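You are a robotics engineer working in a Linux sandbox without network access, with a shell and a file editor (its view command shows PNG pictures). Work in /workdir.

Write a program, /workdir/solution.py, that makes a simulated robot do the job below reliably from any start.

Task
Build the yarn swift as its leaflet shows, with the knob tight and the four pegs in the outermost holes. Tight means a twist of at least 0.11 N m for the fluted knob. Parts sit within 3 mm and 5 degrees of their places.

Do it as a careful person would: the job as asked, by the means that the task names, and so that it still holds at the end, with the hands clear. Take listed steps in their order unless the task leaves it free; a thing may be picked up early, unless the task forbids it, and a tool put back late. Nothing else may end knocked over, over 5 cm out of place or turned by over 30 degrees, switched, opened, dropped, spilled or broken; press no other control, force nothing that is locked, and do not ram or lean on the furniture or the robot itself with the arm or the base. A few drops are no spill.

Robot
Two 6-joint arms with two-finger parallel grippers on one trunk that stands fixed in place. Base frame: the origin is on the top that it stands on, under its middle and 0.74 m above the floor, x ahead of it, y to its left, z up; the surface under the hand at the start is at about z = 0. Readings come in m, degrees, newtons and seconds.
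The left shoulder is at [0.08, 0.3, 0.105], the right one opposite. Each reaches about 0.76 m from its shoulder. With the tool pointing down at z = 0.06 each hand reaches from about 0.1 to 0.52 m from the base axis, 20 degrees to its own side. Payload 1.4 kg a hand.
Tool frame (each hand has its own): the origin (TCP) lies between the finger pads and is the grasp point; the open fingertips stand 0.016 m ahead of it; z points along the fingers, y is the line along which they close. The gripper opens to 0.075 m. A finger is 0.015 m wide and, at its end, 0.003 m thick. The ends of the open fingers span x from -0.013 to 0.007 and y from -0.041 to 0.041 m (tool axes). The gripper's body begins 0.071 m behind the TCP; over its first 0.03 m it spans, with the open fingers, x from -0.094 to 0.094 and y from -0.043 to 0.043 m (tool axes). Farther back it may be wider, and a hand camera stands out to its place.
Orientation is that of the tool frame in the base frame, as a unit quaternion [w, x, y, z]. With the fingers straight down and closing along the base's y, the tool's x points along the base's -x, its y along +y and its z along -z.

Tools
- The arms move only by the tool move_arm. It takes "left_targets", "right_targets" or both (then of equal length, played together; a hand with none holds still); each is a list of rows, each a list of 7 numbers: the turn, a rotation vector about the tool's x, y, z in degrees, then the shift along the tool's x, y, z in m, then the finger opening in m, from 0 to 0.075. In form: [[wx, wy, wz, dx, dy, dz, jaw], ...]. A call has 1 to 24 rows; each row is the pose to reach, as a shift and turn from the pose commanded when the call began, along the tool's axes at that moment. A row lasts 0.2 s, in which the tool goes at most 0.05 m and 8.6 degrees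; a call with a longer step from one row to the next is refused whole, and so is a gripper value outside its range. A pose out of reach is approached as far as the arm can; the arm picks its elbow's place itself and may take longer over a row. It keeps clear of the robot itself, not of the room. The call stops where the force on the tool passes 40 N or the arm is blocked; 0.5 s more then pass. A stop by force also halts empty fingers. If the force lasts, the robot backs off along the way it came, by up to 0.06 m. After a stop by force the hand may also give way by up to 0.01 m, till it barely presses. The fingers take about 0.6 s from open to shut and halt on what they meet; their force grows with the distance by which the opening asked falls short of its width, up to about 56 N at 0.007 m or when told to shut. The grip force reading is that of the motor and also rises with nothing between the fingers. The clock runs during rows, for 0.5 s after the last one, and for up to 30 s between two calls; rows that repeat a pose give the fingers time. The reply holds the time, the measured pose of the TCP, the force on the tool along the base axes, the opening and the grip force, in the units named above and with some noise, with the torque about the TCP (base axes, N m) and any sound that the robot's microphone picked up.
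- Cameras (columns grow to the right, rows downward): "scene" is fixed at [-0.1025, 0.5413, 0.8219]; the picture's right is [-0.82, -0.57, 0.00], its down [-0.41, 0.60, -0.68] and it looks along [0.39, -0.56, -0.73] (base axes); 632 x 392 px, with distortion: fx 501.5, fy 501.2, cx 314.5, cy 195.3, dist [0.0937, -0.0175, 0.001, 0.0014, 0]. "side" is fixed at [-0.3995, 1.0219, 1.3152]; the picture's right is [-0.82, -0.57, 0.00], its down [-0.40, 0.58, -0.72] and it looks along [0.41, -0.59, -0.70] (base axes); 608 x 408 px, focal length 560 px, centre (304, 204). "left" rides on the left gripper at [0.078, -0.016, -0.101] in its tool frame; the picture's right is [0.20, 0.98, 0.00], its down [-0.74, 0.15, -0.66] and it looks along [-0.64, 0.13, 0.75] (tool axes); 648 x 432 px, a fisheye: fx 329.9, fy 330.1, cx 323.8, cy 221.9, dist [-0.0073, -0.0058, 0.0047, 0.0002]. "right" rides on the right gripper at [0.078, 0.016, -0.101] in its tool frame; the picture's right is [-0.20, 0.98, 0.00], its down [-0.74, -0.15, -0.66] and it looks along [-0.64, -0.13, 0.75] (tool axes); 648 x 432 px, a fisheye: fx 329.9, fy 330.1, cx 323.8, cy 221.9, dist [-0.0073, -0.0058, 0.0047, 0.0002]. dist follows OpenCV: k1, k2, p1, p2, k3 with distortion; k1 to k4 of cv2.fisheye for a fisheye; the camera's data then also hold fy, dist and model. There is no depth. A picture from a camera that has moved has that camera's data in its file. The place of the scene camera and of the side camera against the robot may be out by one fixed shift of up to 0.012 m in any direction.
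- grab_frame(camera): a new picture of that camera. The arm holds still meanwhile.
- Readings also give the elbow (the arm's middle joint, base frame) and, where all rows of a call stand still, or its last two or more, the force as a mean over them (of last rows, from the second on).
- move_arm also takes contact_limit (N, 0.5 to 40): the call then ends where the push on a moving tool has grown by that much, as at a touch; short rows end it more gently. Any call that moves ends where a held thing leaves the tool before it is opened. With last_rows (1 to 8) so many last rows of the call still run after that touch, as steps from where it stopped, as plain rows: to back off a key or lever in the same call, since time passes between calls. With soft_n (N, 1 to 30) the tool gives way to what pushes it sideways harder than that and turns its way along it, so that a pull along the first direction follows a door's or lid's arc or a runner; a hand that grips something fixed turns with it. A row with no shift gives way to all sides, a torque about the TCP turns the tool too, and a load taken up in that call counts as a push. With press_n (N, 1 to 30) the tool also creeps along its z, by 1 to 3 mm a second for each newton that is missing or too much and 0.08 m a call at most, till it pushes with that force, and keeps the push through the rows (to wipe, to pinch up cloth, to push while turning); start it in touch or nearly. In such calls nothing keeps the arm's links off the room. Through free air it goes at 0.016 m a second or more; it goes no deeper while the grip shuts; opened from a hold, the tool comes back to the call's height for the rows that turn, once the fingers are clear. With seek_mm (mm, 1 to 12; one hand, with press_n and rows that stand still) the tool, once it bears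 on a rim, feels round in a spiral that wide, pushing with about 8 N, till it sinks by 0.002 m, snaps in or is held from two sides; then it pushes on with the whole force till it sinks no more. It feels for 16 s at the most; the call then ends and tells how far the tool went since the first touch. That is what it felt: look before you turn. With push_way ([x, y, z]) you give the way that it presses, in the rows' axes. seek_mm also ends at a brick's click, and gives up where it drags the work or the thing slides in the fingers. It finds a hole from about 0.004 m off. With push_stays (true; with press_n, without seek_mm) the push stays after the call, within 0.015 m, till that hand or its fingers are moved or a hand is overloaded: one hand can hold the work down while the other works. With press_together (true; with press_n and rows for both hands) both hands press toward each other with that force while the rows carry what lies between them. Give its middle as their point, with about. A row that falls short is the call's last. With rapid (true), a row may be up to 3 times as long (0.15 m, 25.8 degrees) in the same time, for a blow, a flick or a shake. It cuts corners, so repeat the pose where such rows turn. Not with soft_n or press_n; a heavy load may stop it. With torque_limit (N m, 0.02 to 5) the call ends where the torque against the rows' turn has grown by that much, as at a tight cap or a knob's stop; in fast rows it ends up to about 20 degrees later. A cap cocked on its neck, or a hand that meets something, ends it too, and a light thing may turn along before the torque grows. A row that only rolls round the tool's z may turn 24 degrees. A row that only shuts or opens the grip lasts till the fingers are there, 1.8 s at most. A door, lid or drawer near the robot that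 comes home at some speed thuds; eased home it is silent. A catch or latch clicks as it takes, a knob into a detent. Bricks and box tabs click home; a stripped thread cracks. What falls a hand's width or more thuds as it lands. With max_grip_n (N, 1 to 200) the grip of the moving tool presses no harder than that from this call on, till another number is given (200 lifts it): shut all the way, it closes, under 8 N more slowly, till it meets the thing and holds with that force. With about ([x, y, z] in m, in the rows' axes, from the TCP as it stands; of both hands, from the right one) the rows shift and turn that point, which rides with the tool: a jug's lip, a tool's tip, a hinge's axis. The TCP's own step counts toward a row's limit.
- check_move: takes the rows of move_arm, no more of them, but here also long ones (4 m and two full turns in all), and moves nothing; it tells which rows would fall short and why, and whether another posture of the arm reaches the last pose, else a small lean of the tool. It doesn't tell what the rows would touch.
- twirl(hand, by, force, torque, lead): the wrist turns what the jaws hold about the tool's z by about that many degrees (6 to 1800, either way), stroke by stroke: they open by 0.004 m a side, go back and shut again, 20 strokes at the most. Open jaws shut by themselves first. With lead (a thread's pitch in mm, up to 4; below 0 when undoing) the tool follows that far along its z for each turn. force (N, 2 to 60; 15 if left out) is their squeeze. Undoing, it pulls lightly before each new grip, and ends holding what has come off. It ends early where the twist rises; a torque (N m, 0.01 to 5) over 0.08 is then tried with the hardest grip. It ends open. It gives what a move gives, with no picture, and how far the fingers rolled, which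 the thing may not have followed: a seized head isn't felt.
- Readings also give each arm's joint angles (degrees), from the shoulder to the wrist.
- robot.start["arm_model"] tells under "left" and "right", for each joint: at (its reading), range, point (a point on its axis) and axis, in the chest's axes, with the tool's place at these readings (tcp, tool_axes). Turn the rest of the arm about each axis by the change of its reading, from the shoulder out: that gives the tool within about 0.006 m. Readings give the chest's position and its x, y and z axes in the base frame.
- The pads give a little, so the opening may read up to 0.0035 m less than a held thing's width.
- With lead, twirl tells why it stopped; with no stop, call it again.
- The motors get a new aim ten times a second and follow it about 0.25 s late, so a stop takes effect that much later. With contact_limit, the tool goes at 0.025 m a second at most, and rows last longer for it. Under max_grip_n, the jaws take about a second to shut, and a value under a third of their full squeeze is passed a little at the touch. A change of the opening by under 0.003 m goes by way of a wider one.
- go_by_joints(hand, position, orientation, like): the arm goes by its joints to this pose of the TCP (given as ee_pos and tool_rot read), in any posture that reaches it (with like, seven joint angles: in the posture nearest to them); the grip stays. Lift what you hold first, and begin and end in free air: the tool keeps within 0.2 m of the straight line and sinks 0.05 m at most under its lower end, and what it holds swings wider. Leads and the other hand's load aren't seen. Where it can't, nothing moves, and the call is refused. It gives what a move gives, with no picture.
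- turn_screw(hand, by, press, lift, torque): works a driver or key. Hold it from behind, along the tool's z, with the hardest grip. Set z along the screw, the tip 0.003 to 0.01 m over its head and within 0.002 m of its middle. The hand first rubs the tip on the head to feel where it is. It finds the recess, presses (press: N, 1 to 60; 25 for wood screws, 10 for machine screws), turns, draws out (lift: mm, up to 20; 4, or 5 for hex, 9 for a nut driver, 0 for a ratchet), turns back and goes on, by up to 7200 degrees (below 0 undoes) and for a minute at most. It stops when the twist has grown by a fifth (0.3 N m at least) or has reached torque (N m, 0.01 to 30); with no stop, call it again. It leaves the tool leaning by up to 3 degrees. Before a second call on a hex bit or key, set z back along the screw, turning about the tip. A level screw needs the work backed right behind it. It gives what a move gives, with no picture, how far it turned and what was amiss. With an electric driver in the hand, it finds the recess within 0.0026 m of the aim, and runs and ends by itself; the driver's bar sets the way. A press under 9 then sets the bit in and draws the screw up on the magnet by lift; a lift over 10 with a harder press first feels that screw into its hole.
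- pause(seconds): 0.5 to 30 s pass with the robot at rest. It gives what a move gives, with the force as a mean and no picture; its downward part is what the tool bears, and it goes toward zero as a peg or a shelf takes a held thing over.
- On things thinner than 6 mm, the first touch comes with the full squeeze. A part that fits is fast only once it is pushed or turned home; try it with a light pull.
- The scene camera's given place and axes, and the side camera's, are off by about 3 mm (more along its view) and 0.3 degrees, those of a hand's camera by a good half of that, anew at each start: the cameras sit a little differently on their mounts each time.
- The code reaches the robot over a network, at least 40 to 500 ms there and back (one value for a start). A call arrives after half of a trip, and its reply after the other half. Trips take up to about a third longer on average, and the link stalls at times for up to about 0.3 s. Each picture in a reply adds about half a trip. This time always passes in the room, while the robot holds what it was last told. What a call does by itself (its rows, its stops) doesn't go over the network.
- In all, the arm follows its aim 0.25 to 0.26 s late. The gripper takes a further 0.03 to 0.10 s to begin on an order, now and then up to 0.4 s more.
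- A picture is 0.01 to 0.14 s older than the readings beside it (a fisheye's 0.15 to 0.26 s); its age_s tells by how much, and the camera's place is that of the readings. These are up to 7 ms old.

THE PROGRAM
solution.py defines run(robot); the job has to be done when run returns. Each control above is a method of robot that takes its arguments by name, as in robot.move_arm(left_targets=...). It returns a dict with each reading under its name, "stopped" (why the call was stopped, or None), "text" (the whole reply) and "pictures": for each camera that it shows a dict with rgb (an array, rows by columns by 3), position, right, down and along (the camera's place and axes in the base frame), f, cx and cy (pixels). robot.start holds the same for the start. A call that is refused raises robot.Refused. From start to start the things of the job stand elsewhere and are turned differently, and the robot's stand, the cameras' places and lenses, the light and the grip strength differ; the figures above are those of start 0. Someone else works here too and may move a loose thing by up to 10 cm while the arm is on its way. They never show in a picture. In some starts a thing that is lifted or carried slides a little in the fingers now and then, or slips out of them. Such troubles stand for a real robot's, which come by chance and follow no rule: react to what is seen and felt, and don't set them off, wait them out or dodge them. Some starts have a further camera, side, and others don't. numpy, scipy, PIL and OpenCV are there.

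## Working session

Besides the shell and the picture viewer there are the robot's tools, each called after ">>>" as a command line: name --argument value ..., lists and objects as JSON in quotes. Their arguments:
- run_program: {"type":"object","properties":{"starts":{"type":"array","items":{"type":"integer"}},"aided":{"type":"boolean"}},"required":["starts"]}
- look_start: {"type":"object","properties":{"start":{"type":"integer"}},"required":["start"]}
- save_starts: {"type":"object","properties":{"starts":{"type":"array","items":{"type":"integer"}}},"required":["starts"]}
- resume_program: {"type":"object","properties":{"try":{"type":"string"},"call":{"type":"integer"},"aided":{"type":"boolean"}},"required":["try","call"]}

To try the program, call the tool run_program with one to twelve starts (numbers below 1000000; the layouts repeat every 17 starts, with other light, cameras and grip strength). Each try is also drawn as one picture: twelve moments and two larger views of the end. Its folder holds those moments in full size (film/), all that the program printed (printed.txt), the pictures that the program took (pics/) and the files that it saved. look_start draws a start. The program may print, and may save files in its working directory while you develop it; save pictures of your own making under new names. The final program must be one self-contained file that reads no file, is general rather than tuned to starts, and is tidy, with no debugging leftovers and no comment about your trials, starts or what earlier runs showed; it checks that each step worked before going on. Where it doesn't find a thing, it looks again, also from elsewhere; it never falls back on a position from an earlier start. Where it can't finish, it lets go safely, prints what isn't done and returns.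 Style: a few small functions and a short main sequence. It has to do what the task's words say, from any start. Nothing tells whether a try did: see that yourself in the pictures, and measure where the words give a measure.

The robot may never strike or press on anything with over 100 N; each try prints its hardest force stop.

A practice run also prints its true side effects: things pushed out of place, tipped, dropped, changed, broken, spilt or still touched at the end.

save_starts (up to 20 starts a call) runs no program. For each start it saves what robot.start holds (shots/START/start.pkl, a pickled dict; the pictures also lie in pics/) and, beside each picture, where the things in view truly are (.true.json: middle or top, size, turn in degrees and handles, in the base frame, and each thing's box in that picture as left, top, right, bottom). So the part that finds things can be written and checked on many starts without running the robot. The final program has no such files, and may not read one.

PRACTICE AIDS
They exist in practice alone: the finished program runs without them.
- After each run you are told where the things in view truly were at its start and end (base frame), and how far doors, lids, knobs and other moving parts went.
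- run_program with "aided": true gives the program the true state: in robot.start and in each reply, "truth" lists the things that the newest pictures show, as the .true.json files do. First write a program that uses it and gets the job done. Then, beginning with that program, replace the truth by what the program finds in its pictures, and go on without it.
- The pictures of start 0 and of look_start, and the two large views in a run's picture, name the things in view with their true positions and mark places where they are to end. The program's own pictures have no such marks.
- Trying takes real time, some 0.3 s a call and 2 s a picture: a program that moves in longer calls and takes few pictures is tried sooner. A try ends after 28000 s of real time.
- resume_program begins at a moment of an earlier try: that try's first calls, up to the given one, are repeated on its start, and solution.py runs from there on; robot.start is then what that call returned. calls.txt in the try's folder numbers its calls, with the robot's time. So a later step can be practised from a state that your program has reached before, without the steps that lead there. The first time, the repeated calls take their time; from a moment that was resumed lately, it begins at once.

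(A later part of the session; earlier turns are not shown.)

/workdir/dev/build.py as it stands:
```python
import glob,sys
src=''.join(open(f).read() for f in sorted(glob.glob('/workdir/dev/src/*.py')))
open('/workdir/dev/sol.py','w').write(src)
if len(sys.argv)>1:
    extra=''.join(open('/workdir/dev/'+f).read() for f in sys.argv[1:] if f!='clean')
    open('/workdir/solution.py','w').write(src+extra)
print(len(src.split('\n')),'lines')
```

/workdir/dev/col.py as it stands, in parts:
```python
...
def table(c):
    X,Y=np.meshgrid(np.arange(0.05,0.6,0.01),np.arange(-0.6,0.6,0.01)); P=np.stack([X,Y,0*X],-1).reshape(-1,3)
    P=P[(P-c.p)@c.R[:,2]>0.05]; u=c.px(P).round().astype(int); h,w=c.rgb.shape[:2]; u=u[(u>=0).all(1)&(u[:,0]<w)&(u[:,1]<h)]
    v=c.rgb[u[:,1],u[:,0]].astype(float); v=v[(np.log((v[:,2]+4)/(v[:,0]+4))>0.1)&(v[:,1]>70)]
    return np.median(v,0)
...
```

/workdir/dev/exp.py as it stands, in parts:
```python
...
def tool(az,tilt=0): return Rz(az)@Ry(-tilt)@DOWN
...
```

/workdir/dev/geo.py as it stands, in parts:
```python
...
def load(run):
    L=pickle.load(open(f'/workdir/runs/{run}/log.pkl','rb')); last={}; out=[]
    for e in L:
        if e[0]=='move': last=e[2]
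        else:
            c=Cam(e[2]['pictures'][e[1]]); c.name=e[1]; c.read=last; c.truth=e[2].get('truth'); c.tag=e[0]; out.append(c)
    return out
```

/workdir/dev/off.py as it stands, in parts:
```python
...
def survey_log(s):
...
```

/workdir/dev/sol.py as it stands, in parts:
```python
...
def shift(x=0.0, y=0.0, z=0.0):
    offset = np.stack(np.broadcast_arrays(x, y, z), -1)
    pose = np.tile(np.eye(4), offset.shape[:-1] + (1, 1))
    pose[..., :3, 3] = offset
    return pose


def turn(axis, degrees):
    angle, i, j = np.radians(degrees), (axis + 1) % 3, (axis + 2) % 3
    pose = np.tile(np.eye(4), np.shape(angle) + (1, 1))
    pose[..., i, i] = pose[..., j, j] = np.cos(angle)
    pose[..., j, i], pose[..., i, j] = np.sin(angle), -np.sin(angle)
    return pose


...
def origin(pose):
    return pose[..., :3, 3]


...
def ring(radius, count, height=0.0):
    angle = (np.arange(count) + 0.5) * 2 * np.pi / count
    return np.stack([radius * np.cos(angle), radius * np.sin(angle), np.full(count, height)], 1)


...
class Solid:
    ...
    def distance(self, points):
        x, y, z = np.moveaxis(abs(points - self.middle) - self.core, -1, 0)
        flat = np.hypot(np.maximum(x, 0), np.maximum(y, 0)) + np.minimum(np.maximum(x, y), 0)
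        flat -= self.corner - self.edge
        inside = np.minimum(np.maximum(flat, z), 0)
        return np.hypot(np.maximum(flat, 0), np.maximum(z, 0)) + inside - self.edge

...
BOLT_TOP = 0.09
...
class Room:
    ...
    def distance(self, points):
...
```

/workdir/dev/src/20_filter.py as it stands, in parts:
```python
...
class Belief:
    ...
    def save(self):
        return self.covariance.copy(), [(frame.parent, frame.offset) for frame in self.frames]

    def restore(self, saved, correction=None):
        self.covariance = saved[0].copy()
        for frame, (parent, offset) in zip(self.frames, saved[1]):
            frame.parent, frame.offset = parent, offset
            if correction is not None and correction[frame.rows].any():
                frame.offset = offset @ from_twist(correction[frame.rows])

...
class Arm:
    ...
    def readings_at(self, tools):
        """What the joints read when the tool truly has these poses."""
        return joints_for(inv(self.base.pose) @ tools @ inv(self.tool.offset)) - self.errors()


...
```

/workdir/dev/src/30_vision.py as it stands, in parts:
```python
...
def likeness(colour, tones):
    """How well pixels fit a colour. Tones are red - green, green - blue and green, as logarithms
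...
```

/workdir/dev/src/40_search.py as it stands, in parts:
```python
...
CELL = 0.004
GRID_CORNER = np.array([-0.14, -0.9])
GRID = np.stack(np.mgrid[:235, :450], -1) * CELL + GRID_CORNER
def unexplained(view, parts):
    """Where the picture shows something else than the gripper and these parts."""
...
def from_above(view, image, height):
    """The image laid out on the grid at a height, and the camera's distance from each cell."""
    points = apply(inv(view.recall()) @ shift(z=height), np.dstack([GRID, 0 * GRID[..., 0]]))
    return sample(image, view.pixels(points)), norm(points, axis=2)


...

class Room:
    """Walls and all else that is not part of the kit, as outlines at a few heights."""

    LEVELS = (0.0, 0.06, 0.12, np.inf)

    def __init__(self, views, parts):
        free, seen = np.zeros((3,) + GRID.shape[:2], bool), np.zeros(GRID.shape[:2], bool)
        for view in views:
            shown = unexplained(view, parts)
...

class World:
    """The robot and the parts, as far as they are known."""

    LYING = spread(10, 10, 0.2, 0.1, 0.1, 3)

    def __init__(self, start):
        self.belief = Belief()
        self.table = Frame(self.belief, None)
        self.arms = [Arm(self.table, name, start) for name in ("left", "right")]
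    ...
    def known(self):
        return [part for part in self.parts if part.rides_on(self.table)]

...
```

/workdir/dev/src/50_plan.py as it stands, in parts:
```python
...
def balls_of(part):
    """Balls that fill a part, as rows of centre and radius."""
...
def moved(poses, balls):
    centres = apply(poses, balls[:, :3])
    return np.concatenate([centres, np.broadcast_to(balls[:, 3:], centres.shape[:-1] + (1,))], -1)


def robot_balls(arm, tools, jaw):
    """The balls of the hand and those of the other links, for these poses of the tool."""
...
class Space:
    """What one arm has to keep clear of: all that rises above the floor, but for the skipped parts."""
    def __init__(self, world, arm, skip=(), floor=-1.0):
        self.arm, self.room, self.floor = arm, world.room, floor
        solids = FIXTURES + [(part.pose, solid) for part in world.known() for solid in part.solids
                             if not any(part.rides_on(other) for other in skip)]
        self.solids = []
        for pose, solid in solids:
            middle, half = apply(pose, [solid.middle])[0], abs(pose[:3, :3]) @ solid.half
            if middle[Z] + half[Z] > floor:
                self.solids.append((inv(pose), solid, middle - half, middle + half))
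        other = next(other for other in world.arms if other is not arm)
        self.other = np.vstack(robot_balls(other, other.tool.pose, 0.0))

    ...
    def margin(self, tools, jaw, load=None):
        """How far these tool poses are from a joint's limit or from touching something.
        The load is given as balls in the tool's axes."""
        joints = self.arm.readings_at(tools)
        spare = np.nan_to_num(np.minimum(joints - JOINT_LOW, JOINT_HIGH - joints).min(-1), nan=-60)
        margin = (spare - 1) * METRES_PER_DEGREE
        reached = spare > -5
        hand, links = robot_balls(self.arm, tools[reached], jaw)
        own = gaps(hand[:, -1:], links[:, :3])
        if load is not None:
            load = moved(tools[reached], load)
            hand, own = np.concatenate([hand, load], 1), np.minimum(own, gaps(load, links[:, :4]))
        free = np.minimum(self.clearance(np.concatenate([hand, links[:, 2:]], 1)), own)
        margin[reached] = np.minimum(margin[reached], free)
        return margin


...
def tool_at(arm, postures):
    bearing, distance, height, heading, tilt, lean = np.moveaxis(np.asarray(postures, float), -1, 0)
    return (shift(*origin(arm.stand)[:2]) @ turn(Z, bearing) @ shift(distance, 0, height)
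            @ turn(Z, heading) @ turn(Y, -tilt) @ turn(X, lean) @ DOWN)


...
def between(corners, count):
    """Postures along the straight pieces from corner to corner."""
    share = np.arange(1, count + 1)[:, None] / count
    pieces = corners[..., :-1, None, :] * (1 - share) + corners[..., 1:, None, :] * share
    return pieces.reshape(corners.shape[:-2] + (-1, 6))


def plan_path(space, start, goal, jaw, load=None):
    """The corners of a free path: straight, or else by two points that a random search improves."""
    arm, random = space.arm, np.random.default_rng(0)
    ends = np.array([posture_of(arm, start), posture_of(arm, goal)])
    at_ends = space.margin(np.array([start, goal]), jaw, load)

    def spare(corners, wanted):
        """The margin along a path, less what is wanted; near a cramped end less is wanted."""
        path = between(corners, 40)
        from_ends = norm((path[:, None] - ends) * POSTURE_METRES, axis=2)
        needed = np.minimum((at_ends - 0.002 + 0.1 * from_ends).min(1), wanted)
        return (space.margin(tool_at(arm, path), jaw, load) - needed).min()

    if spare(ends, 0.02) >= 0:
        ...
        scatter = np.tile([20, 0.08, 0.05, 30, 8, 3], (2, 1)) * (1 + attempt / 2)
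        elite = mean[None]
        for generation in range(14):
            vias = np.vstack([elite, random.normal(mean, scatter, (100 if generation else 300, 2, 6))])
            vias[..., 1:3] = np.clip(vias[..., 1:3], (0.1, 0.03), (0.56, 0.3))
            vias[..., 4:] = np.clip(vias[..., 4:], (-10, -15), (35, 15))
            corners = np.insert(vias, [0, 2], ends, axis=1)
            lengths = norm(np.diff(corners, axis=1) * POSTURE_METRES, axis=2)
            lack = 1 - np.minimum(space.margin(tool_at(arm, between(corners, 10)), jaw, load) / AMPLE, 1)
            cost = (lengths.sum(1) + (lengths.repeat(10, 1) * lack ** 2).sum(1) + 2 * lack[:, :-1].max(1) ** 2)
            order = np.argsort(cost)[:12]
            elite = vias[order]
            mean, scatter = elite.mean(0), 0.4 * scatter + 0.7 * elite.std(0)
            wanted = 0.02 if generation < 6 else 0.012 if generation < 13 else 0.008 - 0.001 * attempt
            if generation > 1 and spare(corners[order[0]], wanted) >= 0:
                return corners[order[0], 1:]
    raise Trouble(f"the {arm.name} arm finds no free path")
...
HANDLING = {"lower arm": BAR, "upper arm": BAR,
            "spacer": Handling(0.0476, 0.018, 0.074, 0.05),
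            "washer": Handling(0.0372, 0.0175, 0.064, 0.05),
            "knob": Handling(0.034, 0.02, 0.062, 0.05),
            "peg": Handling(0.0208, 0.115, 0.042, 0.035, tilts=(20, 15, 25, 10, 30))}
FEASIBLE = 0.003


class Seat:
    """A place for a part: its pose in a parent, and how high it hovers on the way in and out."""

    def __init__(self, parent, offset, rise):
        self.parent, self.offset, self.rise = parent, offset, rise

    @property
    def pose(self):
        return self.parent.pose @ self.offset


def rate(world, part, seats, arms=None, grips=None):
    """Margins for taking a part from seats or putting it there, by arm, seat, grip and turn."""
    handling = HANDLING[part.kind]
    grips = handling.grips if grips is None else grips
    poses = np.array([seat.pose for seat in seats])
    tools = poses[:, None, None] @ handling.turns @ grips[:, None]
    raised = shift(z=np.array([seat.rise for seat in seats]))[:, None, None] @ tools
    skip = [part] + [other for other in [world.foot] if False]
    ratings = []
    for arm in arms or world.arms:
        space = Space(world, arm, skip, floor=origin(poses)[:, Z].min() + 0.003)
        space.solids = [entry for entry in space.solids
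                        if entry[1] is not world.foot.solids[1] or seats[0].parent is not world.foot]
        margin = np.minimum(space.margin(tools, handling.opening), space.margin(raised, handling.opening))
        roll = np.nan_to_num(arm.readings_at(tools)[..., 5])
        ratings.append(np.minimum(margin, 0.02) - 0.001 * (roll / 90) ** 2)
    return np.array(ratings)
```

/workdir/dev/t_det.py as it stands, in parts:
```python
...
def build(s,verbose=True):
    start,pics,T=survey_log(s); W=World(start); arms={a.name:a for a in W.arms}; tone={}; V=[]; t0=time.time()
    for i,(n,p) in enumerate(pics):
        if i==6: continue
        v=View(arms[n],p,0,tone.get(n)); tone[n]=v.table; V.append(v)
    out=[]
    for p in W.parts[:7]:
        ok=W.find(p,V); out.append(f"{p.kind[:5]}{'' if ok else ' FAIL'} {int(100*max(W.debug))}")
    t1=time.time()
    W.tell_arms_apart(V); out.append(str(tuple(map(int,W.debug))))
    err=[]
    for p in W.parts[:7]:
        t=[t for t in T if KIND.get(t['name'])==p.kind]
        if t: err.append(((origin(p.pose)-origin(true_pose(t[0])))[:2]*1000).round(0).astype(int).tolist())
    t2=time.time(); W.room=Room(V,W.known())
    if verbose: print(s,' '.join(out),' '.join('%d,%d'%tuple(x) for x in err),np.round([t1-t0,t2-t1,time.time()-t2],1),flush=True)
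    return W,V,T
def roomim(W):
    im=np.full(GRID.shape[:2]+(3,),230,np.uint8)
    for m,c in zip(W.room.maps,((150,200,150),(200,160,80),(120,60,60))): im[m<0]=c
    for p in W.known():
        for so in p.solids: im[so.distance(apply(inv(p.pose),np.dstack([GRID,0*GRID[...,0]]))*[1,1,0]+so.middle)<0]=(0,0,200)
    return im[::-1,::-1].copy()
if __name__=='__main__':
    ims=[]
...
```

View /tmp/ra.png

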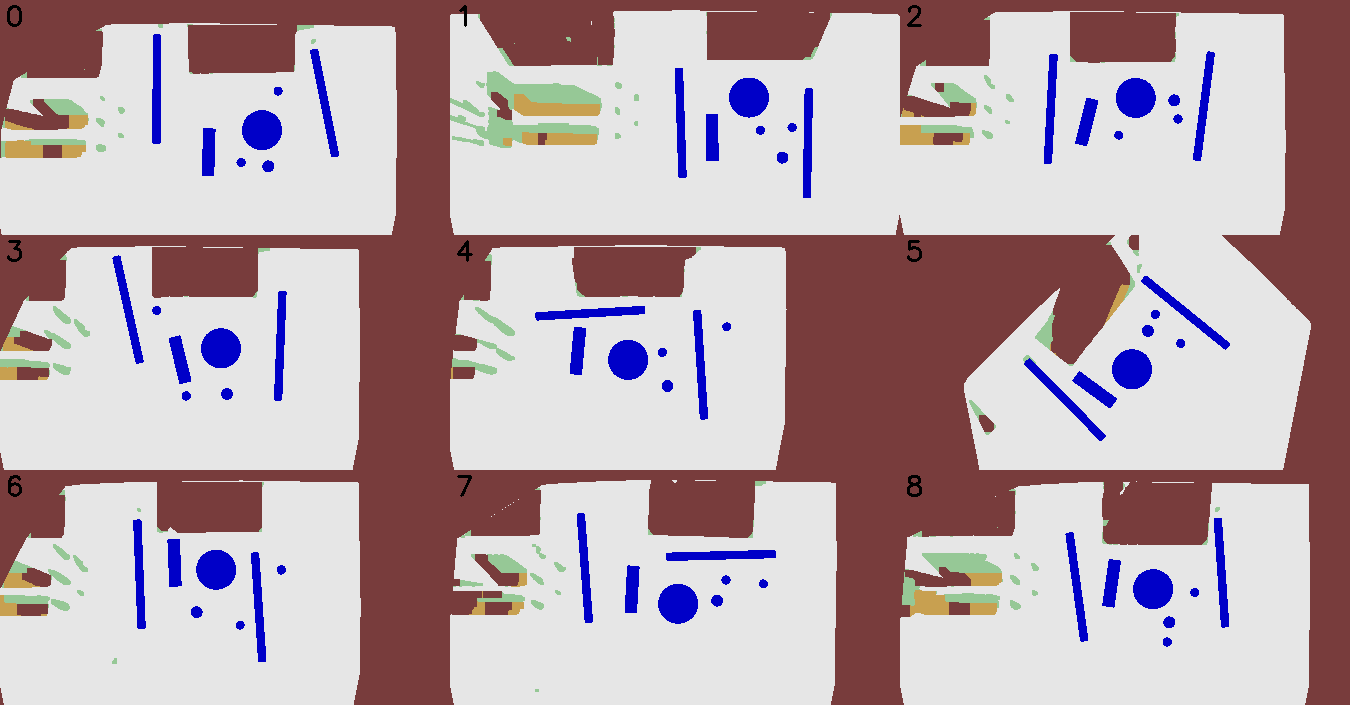

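View /tmp/rb.png

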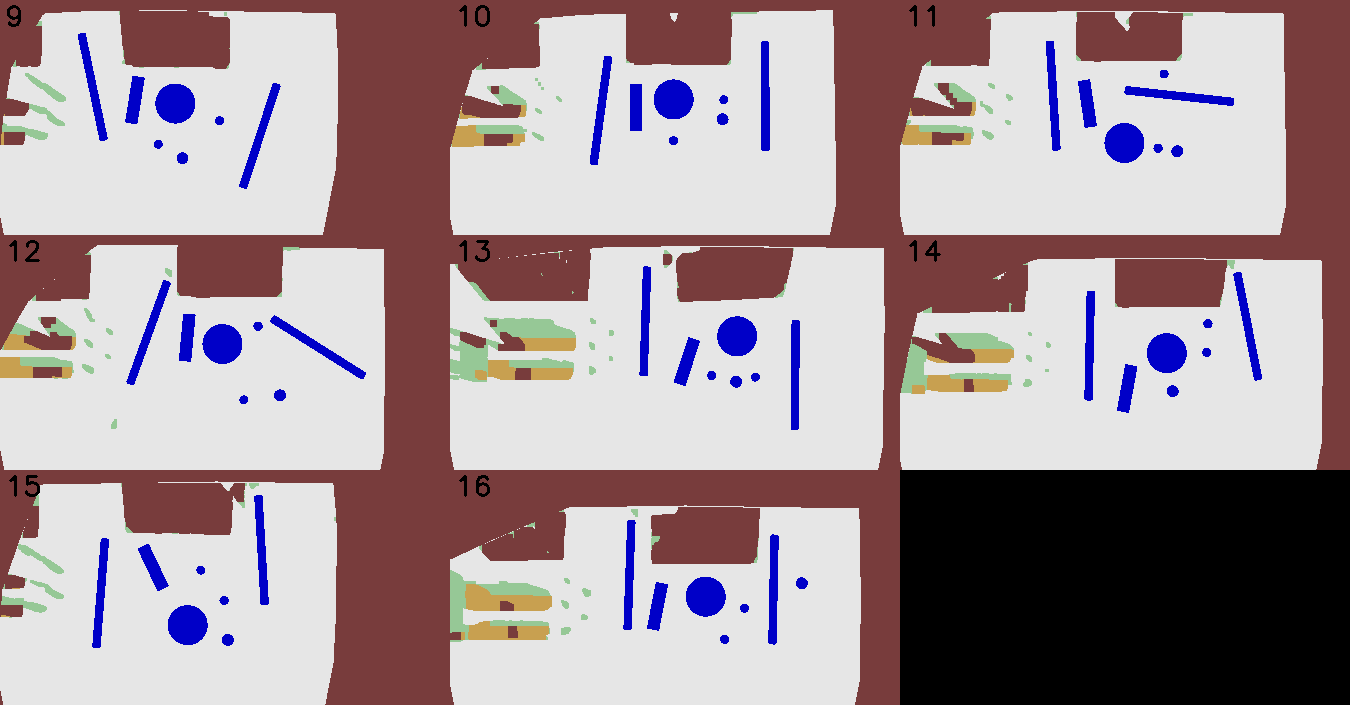

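```bash
cd /workdir/dev; cat > t_lf.py <<'EOF'
import sys; sys.path.insert(0,'/workdir/dev')
from off import *
for s in range(17):
    W=pickle.load(open(f'/tmp/w{s}.pkl','rb'))
    T=[]
    for f in glob.glob(f'/workdir/shots/{s}/pics/*.true.json'):
        j=json.load(open(f)); T+=j if isinstance(j,list) else j.get('things',j.get('truth'))
    lf=sorted([t for t in T if 'leaflet' in t['name']],key=lambda t:abs(t['centre'][1]))[0]
    f=origin(W.foot.pose)
    print(s,'foot',f[:2].round(3),'rad %.3f %.3f'%tuple(norm((f-origin(a.stand))[:2]) for a in W.arms),'room %.3f'%W.room.distance(f+[0,0,0.2]),lf['centre'],lf['size'],lf['yaw'],lf['tilt'])
EOF
python t_lf.py
```

```text
0 foot [ 0.278 -0.15 ] rad 0.500 0.264 room 0.232 [0.601, -0.067, 0.133] [0.42, 0.193, 0.265] -90.0 0Traceback (most recent call last):
  File "/workdir/dev/t_lf.py", line 8, in <module>
    lf=sorted([t for t in T if 'leaflet' in t['name']],key=lambda t:abs(t['centre'][1]))[0]
       ~~~~~~~~~~~~~~~~~~~~~~~~~~~~~~~~~~~~~~~~~~~~~~~~~~~~~~~~~~~~~~~~~~~~~~~~~~~~~~~~~^^^
IndexError: list index out of range
```

```bash
cd /workdir/dev; cat > t_lf.py <<'EOF'
import sys; sys.path.insert(0,'/workdir/dev')
from off import *
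for s in range(17):
    W=pickle.load(open(f'/tmp/w{s}.pkl','rb'))
    _,_,T=survey_log(s+17)
    lf=[t for t in T if 'leaflet' in t['name'] or 'sheet' in t['name']]
    f=origin(W.foot.pose)
    print(s,'foot',f[:2].round(3),'rad %.3f %.3f'%tuple(norm((f-origin(a.stand))[:2]) for a in W.arms),'room %.3f'%W.room.distance(f+[0,0,0.2]),[(t['centre'],t['size'],t['yaw']) for t in lf])
print({t['name'] for t in T})
EOF
python t_lf.py
```

```text
0 foot [ 0.278 -0.15 ] rad 0.500 0.264 room 0.232 [([0.601, -0.067, 0.133], [0.42, 0.193, 0.265], -90.0)]
1 foot [ 0.408 -0.298] rad 0.692 0.348 room 0.152 [([0.652, -0.336, 0.133], [0.42, 0.193, 0.265], -90.0)]
2 foot [ 0.406 -0.045] rad 0.489 0.430 room 0.144 []
3 foot [0.345 0.014] rad 0.404 0.424 room 0.208 [([0.644, 0.08, 0.133], [0.42, 0.193, 0.265], -90.0)]
4 foot [0.298 0.185] rad 0.264 0.541 room 0.256 [([0.644, 0.18, 0.133], [0.42, 0.193, 0.265], -90.0)]
5 foot [ 0.261 -0.03 ] rad 0.386 0.336 room 0.198 [([0.492, 0.157, 0.133], [0.42, 0.193, 0.265], -38.0), ([-0.05, 0.727, 0.133], [0.42, 0.193, 0.265], -45.0)]
6 foot [0.399 0.033] rad 0.431 0.475 room 0.152 [([0.643, 0.057, 0.133], [0.42, 0.193, 0.265], -90.0)]
7 foot [ 0.263 -0.015] rad 0.374 0.350 room 0.272 [([0.626, -0.104, 0.133], [0.42, 0.193, 0.265], -92.0)]
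8 foot [ 0.321 -0.114] rad 0.490 0.321 room 0.180 [([0.595, -0.122, 0.133], [0.42, 0.193, 0.265], -90.0)]
9 foot [0.384 0.197] rad 0.340 0.593 room 0.148 [([0.619, 0.192, 0.133], [0.42, 0.193, 0.265], -91.0)]
10 foot [0.4   0.003] rad 0.451 0.456 room 0.140 [([0.636, -0.021, 0.133], [0.42, 0.193, 0.265], -91.0)]
11 foot [0.226 0.   ] rad 0.343 0.343 room 0.332 [([0.65, -0.016, 0.133], [0.42, 0.193, 0.265], -90.0)]
12 foot [0.362 0.008] rad 0.420 0.431 room 0.192 [([0.641, -0.019, 0.133], [0.42, 0.193, 0.265], -90.0)]
13 foot [ 0.393 -0.251] rad 0.643 0.336 room 0.148 [([0.633, -0.217, 0.133], [0.42, 0.193, 0.265], -87.0)]
14 foot [ 0.325 -0.169] rad 0.539 0.296 room 0.188 [([0.603, -0.17, 0.133], [0.42, 0.193, 0.265], -90.0)]
15 foot [0.177 0.147] rad 0.193 0.462 room 0.368 [([0.642, 0.178, 0.133], [0.42, 0.193, 0.265], -91.0)]
16 foot [ 0.291 -0.125] rad 0.484 0.290 room 0.132 [([0.516, -0.116, 0.133], [0.42, 0.193, 0.265], -90.0)]
{'thick spacer', 'nylon washer', 'soil pad', 'lower swift arm', 'tulip bloom', 'peg block', 'swift peg', 'leaflet', 'upper swift arm', 'fluted knob', 'swift foot'}
```

```bash
cd /workdir/dev; python - <<'EOF'
p='src/40_search.py'; s=open(p).read()
i,j=s.index('class Room:'),s.index('class World:')
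s=s[:i]+'''def distance_map(mask):
    """The distance of each grid cell from a mask; below zero inside it."""
    outside, inside = (cv2.distanceTransform(np.uint8(cells), cv2.DIST_L2, 5) for cells in (mask == 0, mask))
    return np.clip((outside - inside) * CELL, -1, 1)


def at_cells(grid_map, points):
    cell = np.clip(np.int32((points[..., :2] - GRID_CORNER) / CELL + 0.5), 0, np.array(GRID.shape[:2]) - 1)
    return grid_map[cell[..., X], cell[..., Y]]


def opened(mask, size):
    return cv2.morphologyEx(np.uint8(mask), cv2.MORPH_OPEN, np.ones((size, size))) > 0


class Room:
    """All that is not part of the kit: walls, low things, and leaflets that stand leaning back."""

    LEVELS = (0.0, 0.06, 0.12)
    LEAN = np.radians(24)

    def __init__(self, views, parts, middle):
        free, seen = np.zeros((3,) + GRID.shape[:2], bool), np.zeros(GRID.shape[:2], bool)
        for view in views:
            shown = unexplained(view, parts)
            layers = np.dstack([shown * likeness("table", view.tones), cv2.erode(shown, np.ones((5, 5)))])
            for k, height in enumerate(self.LEVELS):
                laid, distance = from_above(view, layers, height)
                laid = (laid > 0.5) & (distance < 0.9)[..., None]
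                free[k:] |= laid[..., 0]
                seen |= laid[..., 1] & (k == 0)
        on_table, beyond = self.extent(opened(free[0], 7))
        by_the_robot = (GRID[..., X] < 0.13) & (abs(GRID[..., Y]) < 0.43)
        things = ~free & seen & on_table & ~by_the_robot
        self.walls, self.tall = distance_map(beyond), distance_map(opened(things[2], 7))
        self.low = [distance_map(opened(level & (self.tall > CELL), size)) for level, size in zip(things, (3, 7))]
        nearest = (self.tall < 0) & (norm(GRID - middle[:2], axis=2) < at_cells(self.tall, middle) + 0.02)
        back = (GRID[nearest] - middle[:2]).sum(0)
        self.back = np.r_[back / (norm(back) + 1e-9), 0]

    @staticmethod
    def extent(table):
        """The table's area, and what lies beyond it on the sides where the robot does not stand."""
        hull = cv2.convexHull(cv2.findNonZero(np.uint8(table)))
        corners, beyond = GRID[hull[:, 0, 1], hull[:, 0, 0]], np.zeros(table.shape, bool)
        for normal in ring(1, 180)[:, :2]:
            if normal[X] > -0.2:
                beyond |= GRID @ normal > (corners @ normal).max()
        return cv2.fillConvexPoly(np.uint8(0 * table), hull, 1) > 0, beyond

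    def distance(self, points):
        upright = points - points[..., Z:] * np.tan(self.LEAN) * self.back
        nearest = np.maximum(at_cells(self.tall, points), at_cells(self.tall, upright) * np.cos(self.LEAN))
        for outline, top in zip(self.low, self.LEVELS[1:]):
            nearest = np.minimum(nearest, np.maximum(at_cells(outline, points), points[..., Z] - top))
        return np.minimum(nearest, at_cells(self.walls, points))


'''+s[j:]
open(p,'w').write(s)
p='t_det.py'; s=open(p).read()
s=s.replace("W.room=Room(V,W.known())","W.room=Room(V,W.known(),origin(W.foot.pose))")
s=s.replace("zip(W.room.maps,((150,200,150),(200,160,80),(120,60,60)))","zip(W.room.low+[W.room.tall,W.room.walls],((150,200,150),(200,160,80),(120,60,60),(60,60,60)))")
open(p,'w').write(s)
EOF
python build.py; export OMP_NUM_THREADS=1 OPENBLAS_NUM_THREADS=1; python t_det.py "range(17,26)" /tmp/ra.png > /tmp/a.txt & python t_det.py "range(26,34)" /tmp/rb.png > /tmp/b.txt; wait; cat /tmp/a.txt /tmp/b.txt | cut -c1-100 | tail -2
```

```text
959 lines
32 foot 96 lower 88 upper 90 block 96 space 93 washe 98 knob 96 (3, 67) -8,2 -6,4 -9,3 -9,4 -8,3 -7,
33 foot 86 lower 90 upper 94 block 94 space 93 washe 92 knob 96 (78, 10) 0,-2 1,-2 0,-1 0,-2 0,-2 0,
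```

```bash
cd /workdir/dev; python - <<'EOF'
p='src/50_plan.py'; s=open(p).read()
i=s.index('class Seat:')
s=s[:i]+'''class Seat:
    """A place for a part: its pose in a parent, and how high it hovers on the way in and out."""

    def __init__(self, parent, offset, rise):
        self.parent, self.offset, self.rise = parent, offset, rise

    @property
    def pose(self):
        return self.parent.pose @ self.offset


def seat_of(part):
    return Seat(part.parent, part.offset, HANDLING[part.kind].lift)


def bolt_seat(world, part, heading=0.0):
    height = STACK[part.kind]
    return Seat(world.foot, shift(z=height) @ turn(Z, heading), BOLT_TOP + 0.012 - height)


def hole_seats(world, places):
    return [Seat(bar, shift(x, 0, 0.005), 0.027) for bar in (world.lower, world.upper) for x in places]


def rate(world, arm, part, seats, loaded, grips=None):
    """Margins for taking a part from seats or, if loaded, for putting it there; by seat, grip and turn."""
    handling = HANDLING[part.kind]
    grips = handling.grips if grips is None else grips
    poses = np.array([seat.pose for seat in seats])[:, None, None] @ handling.turns
    skip = [part, world.foot] if seats[0].parent is world.foot else [part]
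    space, margin = Space(world, arm, skip, floor=origin(poses)[..., Z].min() + 0.003), 0.02
    for rise in (seats[0].rise, 0):
        tools = shift(z=rise) @ poses @ grips[:, None]
        load = moved(shift(z=rise) @ poses, balls_of(part)) if loaded and part.kind != "peg" else None
        margin = np.minimum(margin, space.margin(tools, handling.opening, load))
    return margin - 0.001 * (np.nan_to_num(arm.readings_at(tools)[..., 5]) / 90) ** 2


def rate_both(world, part, seats, loaded):
    """The margins with the best turn, by arm, seat and grip."""
    return np.array([rate(world, arm, part, seats, loaded).max(2) for arm in world.arms])
'''
s=s.replace('''FEASIBLE = 0.003''','''STACK = {"spacer": 0.026, "lower arm": 0.048, "upper arm": 0.048, "washer": 0.068, "knob": 0.085}
FEASIBLE = 0.003''')
s=s.replace('''        The load is given as balls in the tool's axes."""''','''        The load is given as balls."""''')
s=s.replace('''            load = moved(tools[reached], load)
''','''            load = np.broadcast_to(load, tools.shape[:-2] + load.shape[-2:])[reached]
''')
s=s.replace('''        self.other = np.vstack(robot_balls(other, other.tool.pose, 0.0))''','''        self.other = np.vstack(robot_balls(other, tool_at(other, other.park), 0.0))''')
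s=s.replace('''    at_ends = space.margin(np.array([start, goal]), jaw, load)
''','''
    def margin(postures):
        tools = tool_at(arm, postures)
        return space.margin(tools, jaw, None if load is None else moved(tools, load))

    at_ends = margin(ends)
''')
s=s.replace("(space.margin(tool_at(arm, path), jaw, load) - needed)","(margin(path) - needed)")
s=s.replace("space.margin(tool_at(arm, between(corners, 10)), jaw, load)","margin(between(corners, 10))")
open(p,'w').write(s)
EOF
python build.py; cat > t_pl.py <<'EOF'
import sys; sys.path.insert(0,'/workdir/dev')
from off import *
def load(s):
    W=pickle.load(open(f'/tmp/w{s}.pkl','rb'))
    for a in W.arms: a.park=np.array([a.side*15,0.17,0.2,0,20,0])
    for a in W.arms:
        c=np.array([[a.side*t,0.17,0.2,0,20,0] for t in range(0,61,5)])
        m=Space(W,a).margin(tool_at(a,c),0.0); a.park=c[max(np.argmin(np.r_[m,0]>0.02)-1,0)]
    return W
def put(p,seat): p.parent,p.offset=seat.parent,seat.offset
def direct(W,p,seats):
    a=rate_both(W,p,[seat_of(p)],False); b=rate_both(W,p,seats,True)
    return np.minimum(a,b).max((0,2)),a.max(),b.max((0,2))
f=lambda x:' '.join('%3d'%round(1000*v) for v in np.ravel(x))
if __name__=='__main__':
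  for s in eval(sys.argv[1]):
    W=load(s); t0=time.time(); sv=W.belief.save()
    sp=direct(W,W.spacer,[bolt_seat(W,W.spacer)]); put(W.spacer,bolt_seat(W,W.spacer)); sv=W.belief.save(); res=[]
    for h in range(0,180,5):
        W.belief.restore(sv); r=[]
        for p,hh in ((W.lower,h),(W.upper,h+90),(W.washer,0),(W.knob,0)):
            se=bolt_seat(W,p,hh); d=direct(W,p,[se]); r+=[d[0][0],min(d[1],d[2][0])]; put(p,se)
            if r[-1]<-0.005: break
        else:
            H=hole_seats(W,(0.2,-0.2)); b=rate_both(W,W.pegs[0],H,True)
            a=np.concatenate([rate_both(W,p,[seat_of(p)],False) for p in W.pegs],1)
            res.append((min(min(r[1::2]),b.max((0,2)).min()),h,r,b.max((0,2)),np.minimum(a.max(1)[:,None],b).max((0,2))))
    res.sort(key=lambda x:-x[0])
    print(s,'park',[int(a.park[0]) for a in W.arms],'spacer',f(sp[0]),'n',len(res),'t %.0f'%(time.time()-t0))
    for r in res[:2]: print('    ',f(r[0]),'h',r[1],'L,U,W,K direct/relay',f(r[2]),'holes',f(r[3]),'direct',f(r[4]))
EOF
export OMP_NUM_THREADS=1 OPENBLAS_NUM_THREADS=1; python t_pl.py "range(0,9)" > /tmp/a.txt & python t_pl.py "range(9,17)" > /tmp/b.txt; wait; cat /tmp/a.txt /tmp/b.txt
```

```text
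978 lines
0 park [0, 0] spacer  20 n 18 t 5
      14 h 85 L,U,W,K direct/relay  14  14  20  20  15  15  19  19 holes  20  20  20  20 direct  20  20  20  20
      14 h 175 L,U,W,K direct/relay   9  20  14  14  15  15  19  19 holes  20  20  20  20 direct  20  20  20  20
1 park [0, 0] spacer  20 n 2 t 2
     -122 h 50 L,U,W,K direct/relay  20  20   1   1   5   5  20  20 holes  20  20  20 -122 direct  20  20  20 -122
     -122 h 140 L,U,W,K direct/relay   1   1  20  20   5   5  20  20 holes  20 -122  20  20 direct  20 -122  20  20
2 park [0, 0] spacer  20 n 4 t 2
     -122 h 45 L,U,W,K direct/relay -122   0  12  13  10  20  17  19 holes -122  20  20  20 direct -122  12  20  12
     -122 h 135 L,U,W,K direct/relay  13  13   0   0  10  20  17  19 holes  20  20  20 -122 direct  20  12  12 -122
3 park [0, 0] spacer  20 n 20 t 5
      14 h 50 L,U,W,K direct/relay   1  20   9  20  14  14  20  20 holes  20  20  20  20 direct  20  20  20  18
      14 h 140 L,U,W,K direct/relay  20  20  20  20  14  14  20  20 holes  20  20  20  20 direct  20  18  20  20
4 park [0, 0] spacer  20 n 20 t 5
      17 h 30 L,U,W,K direct/relay  19  19  20  20  17  17  20  20 holes  20  20  20  20 direct  20  20  20  20
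      17 h 120 L,U,W,K direct/relay  19  19  20  20  17  17  20  20 holes  20  20  20  20 direct  20  20  20  20
5 park [0, 0] spacer  20 n 20 t 5
       5 h 65 L,U,W,K direct/relay   4   5   7   7   7   7  20  20 holes  20  20  19  20 direct  20  20  19  20
       5 h 155 L,U,W,K direct/relay  -1   7   5   5   7   7  20  20 holes  19  20  20  20 direct  19  20  20  20
6 park [0, 0] spacer  20 n 6 t 2
     -122 h 50 L,U,W,K direct/relay  -6  13   5   5  20  20  20  20 holes   7  20  20 -122 direct   7  20  20 -122
     -122 h 140 L,U,W,K direct/relay   5   5  13  13  20  20  20  20 holes  20 -122  20   7 direct  20 -122  20   7
7 park [0, 0] spacer  20 n 20 t 5
      15 h 135 L,U,W,K direct/relay  20  20  15  15  20  20  20  20 holes  20  20  20  20 direct  20  12  20  20
      15 h 45 L,U,W,K direct/relay  15  15  19  19  20  20  20  20 holes  20  20  20  20 direct  20  20  20  12
8 park [0, 0] spacer  20 n 16 t 4
      15 h 45 L,U,W,K direct/relay -11  20  19  20  20  20  20  20 holes  20  15  20  20 direct  20  15  20  20
      15 h 135 L,U,W,K direct/relay  20  20  20  20  20  20  20  20 holes  20  20  15  20 direct  20  20  15  20
9 park [0, 0] spacer  20 n 4 t 2
     -122 h 40 L,U,W,K direct/relay   1   1  13  13  20  20  20  20 holes  20  20  20 -122 direct  20  20  20 -122
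     -122 h 130 L,U,W,K direct/relay  13  13   1   1  20  20  20  20 holes  20 -122  20  20 direct  20 -122  20  20
10 park [0, 0] spacer  20 n 2 t 2
     -122 h 45 L,U,W,K direct/relay -18  -3 -11   5  20  20  20  20 holes -122  20  20 -122 direct -122  16  20 -122
     -122 h 135 L,U,W,K direct/relay   5   5  -3  -3  20  20  20  20 holes  20 -122  20 -122 direct  20 -122  16 -122
11 park [0, 0] spacer  20 n 18 t 5
      20 h 30 L,U,W,K direct/relay  19  20  20  20  20  20  20  20 holes  20  20  20  20 direct  20  18  19  18
      19 h 120 L,U,W,K direct/relay  20  20  19  19  20  20  20  20 holes  20  20  20  20 direct  19  18  18  20
12 park [0, 0] spacer  16 n 10 t 3
       6 h 45 L,U,W,K direct/relay  -4   9  16  20   6   6  20  20 holes  20  20  20  20 direct  20  20  20  12
       6 h 135 L,U,W,K direct/relay  20  20   9   9   6   6  20  20 holes  20  20  20  20 direct  20  12  20  20
13 park [0, 0] spacer  20 n 2 t 2
     -122 h 45 L,U,W,K direct/relay   4   5  15  15  -2  -2  20  20 holes -122  20  20  20 direct -122  20  20  20
     -122 h 135 L,U,W,K direct/relay  15  15   5   5  -2  -2  20  20 holes  20  20  20 -122 direct  20  20  20 -122
14 park [0, 0] spacer  20 n 18 t 5
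      20 h 55 L,U,W,K direct/relay  20  20  20  20  20  20  20  20 holes  20  20  20  20 direct  20  19  20  20
      20 h 145 L,U,W,K direct/relay  20  20  20  20  20  20  20  20 holes  20  20  20  20 direct  20  20  19  20
15 park [0, 0] spacer  20 n 20 t 5
      20 h 85 L,U,W,K direct/relay  20  20  -2  20  20  20  20  20 holes  20  20  20  20 direct  20  20  20  20
      20 h 175 L,U,W,K direct/relay  20  20  20  20  20  20  20  20 holes  20  20  20  20 direct  20  20  20  20
16 park [0, 0] spacer  20 n 0 t 1
```

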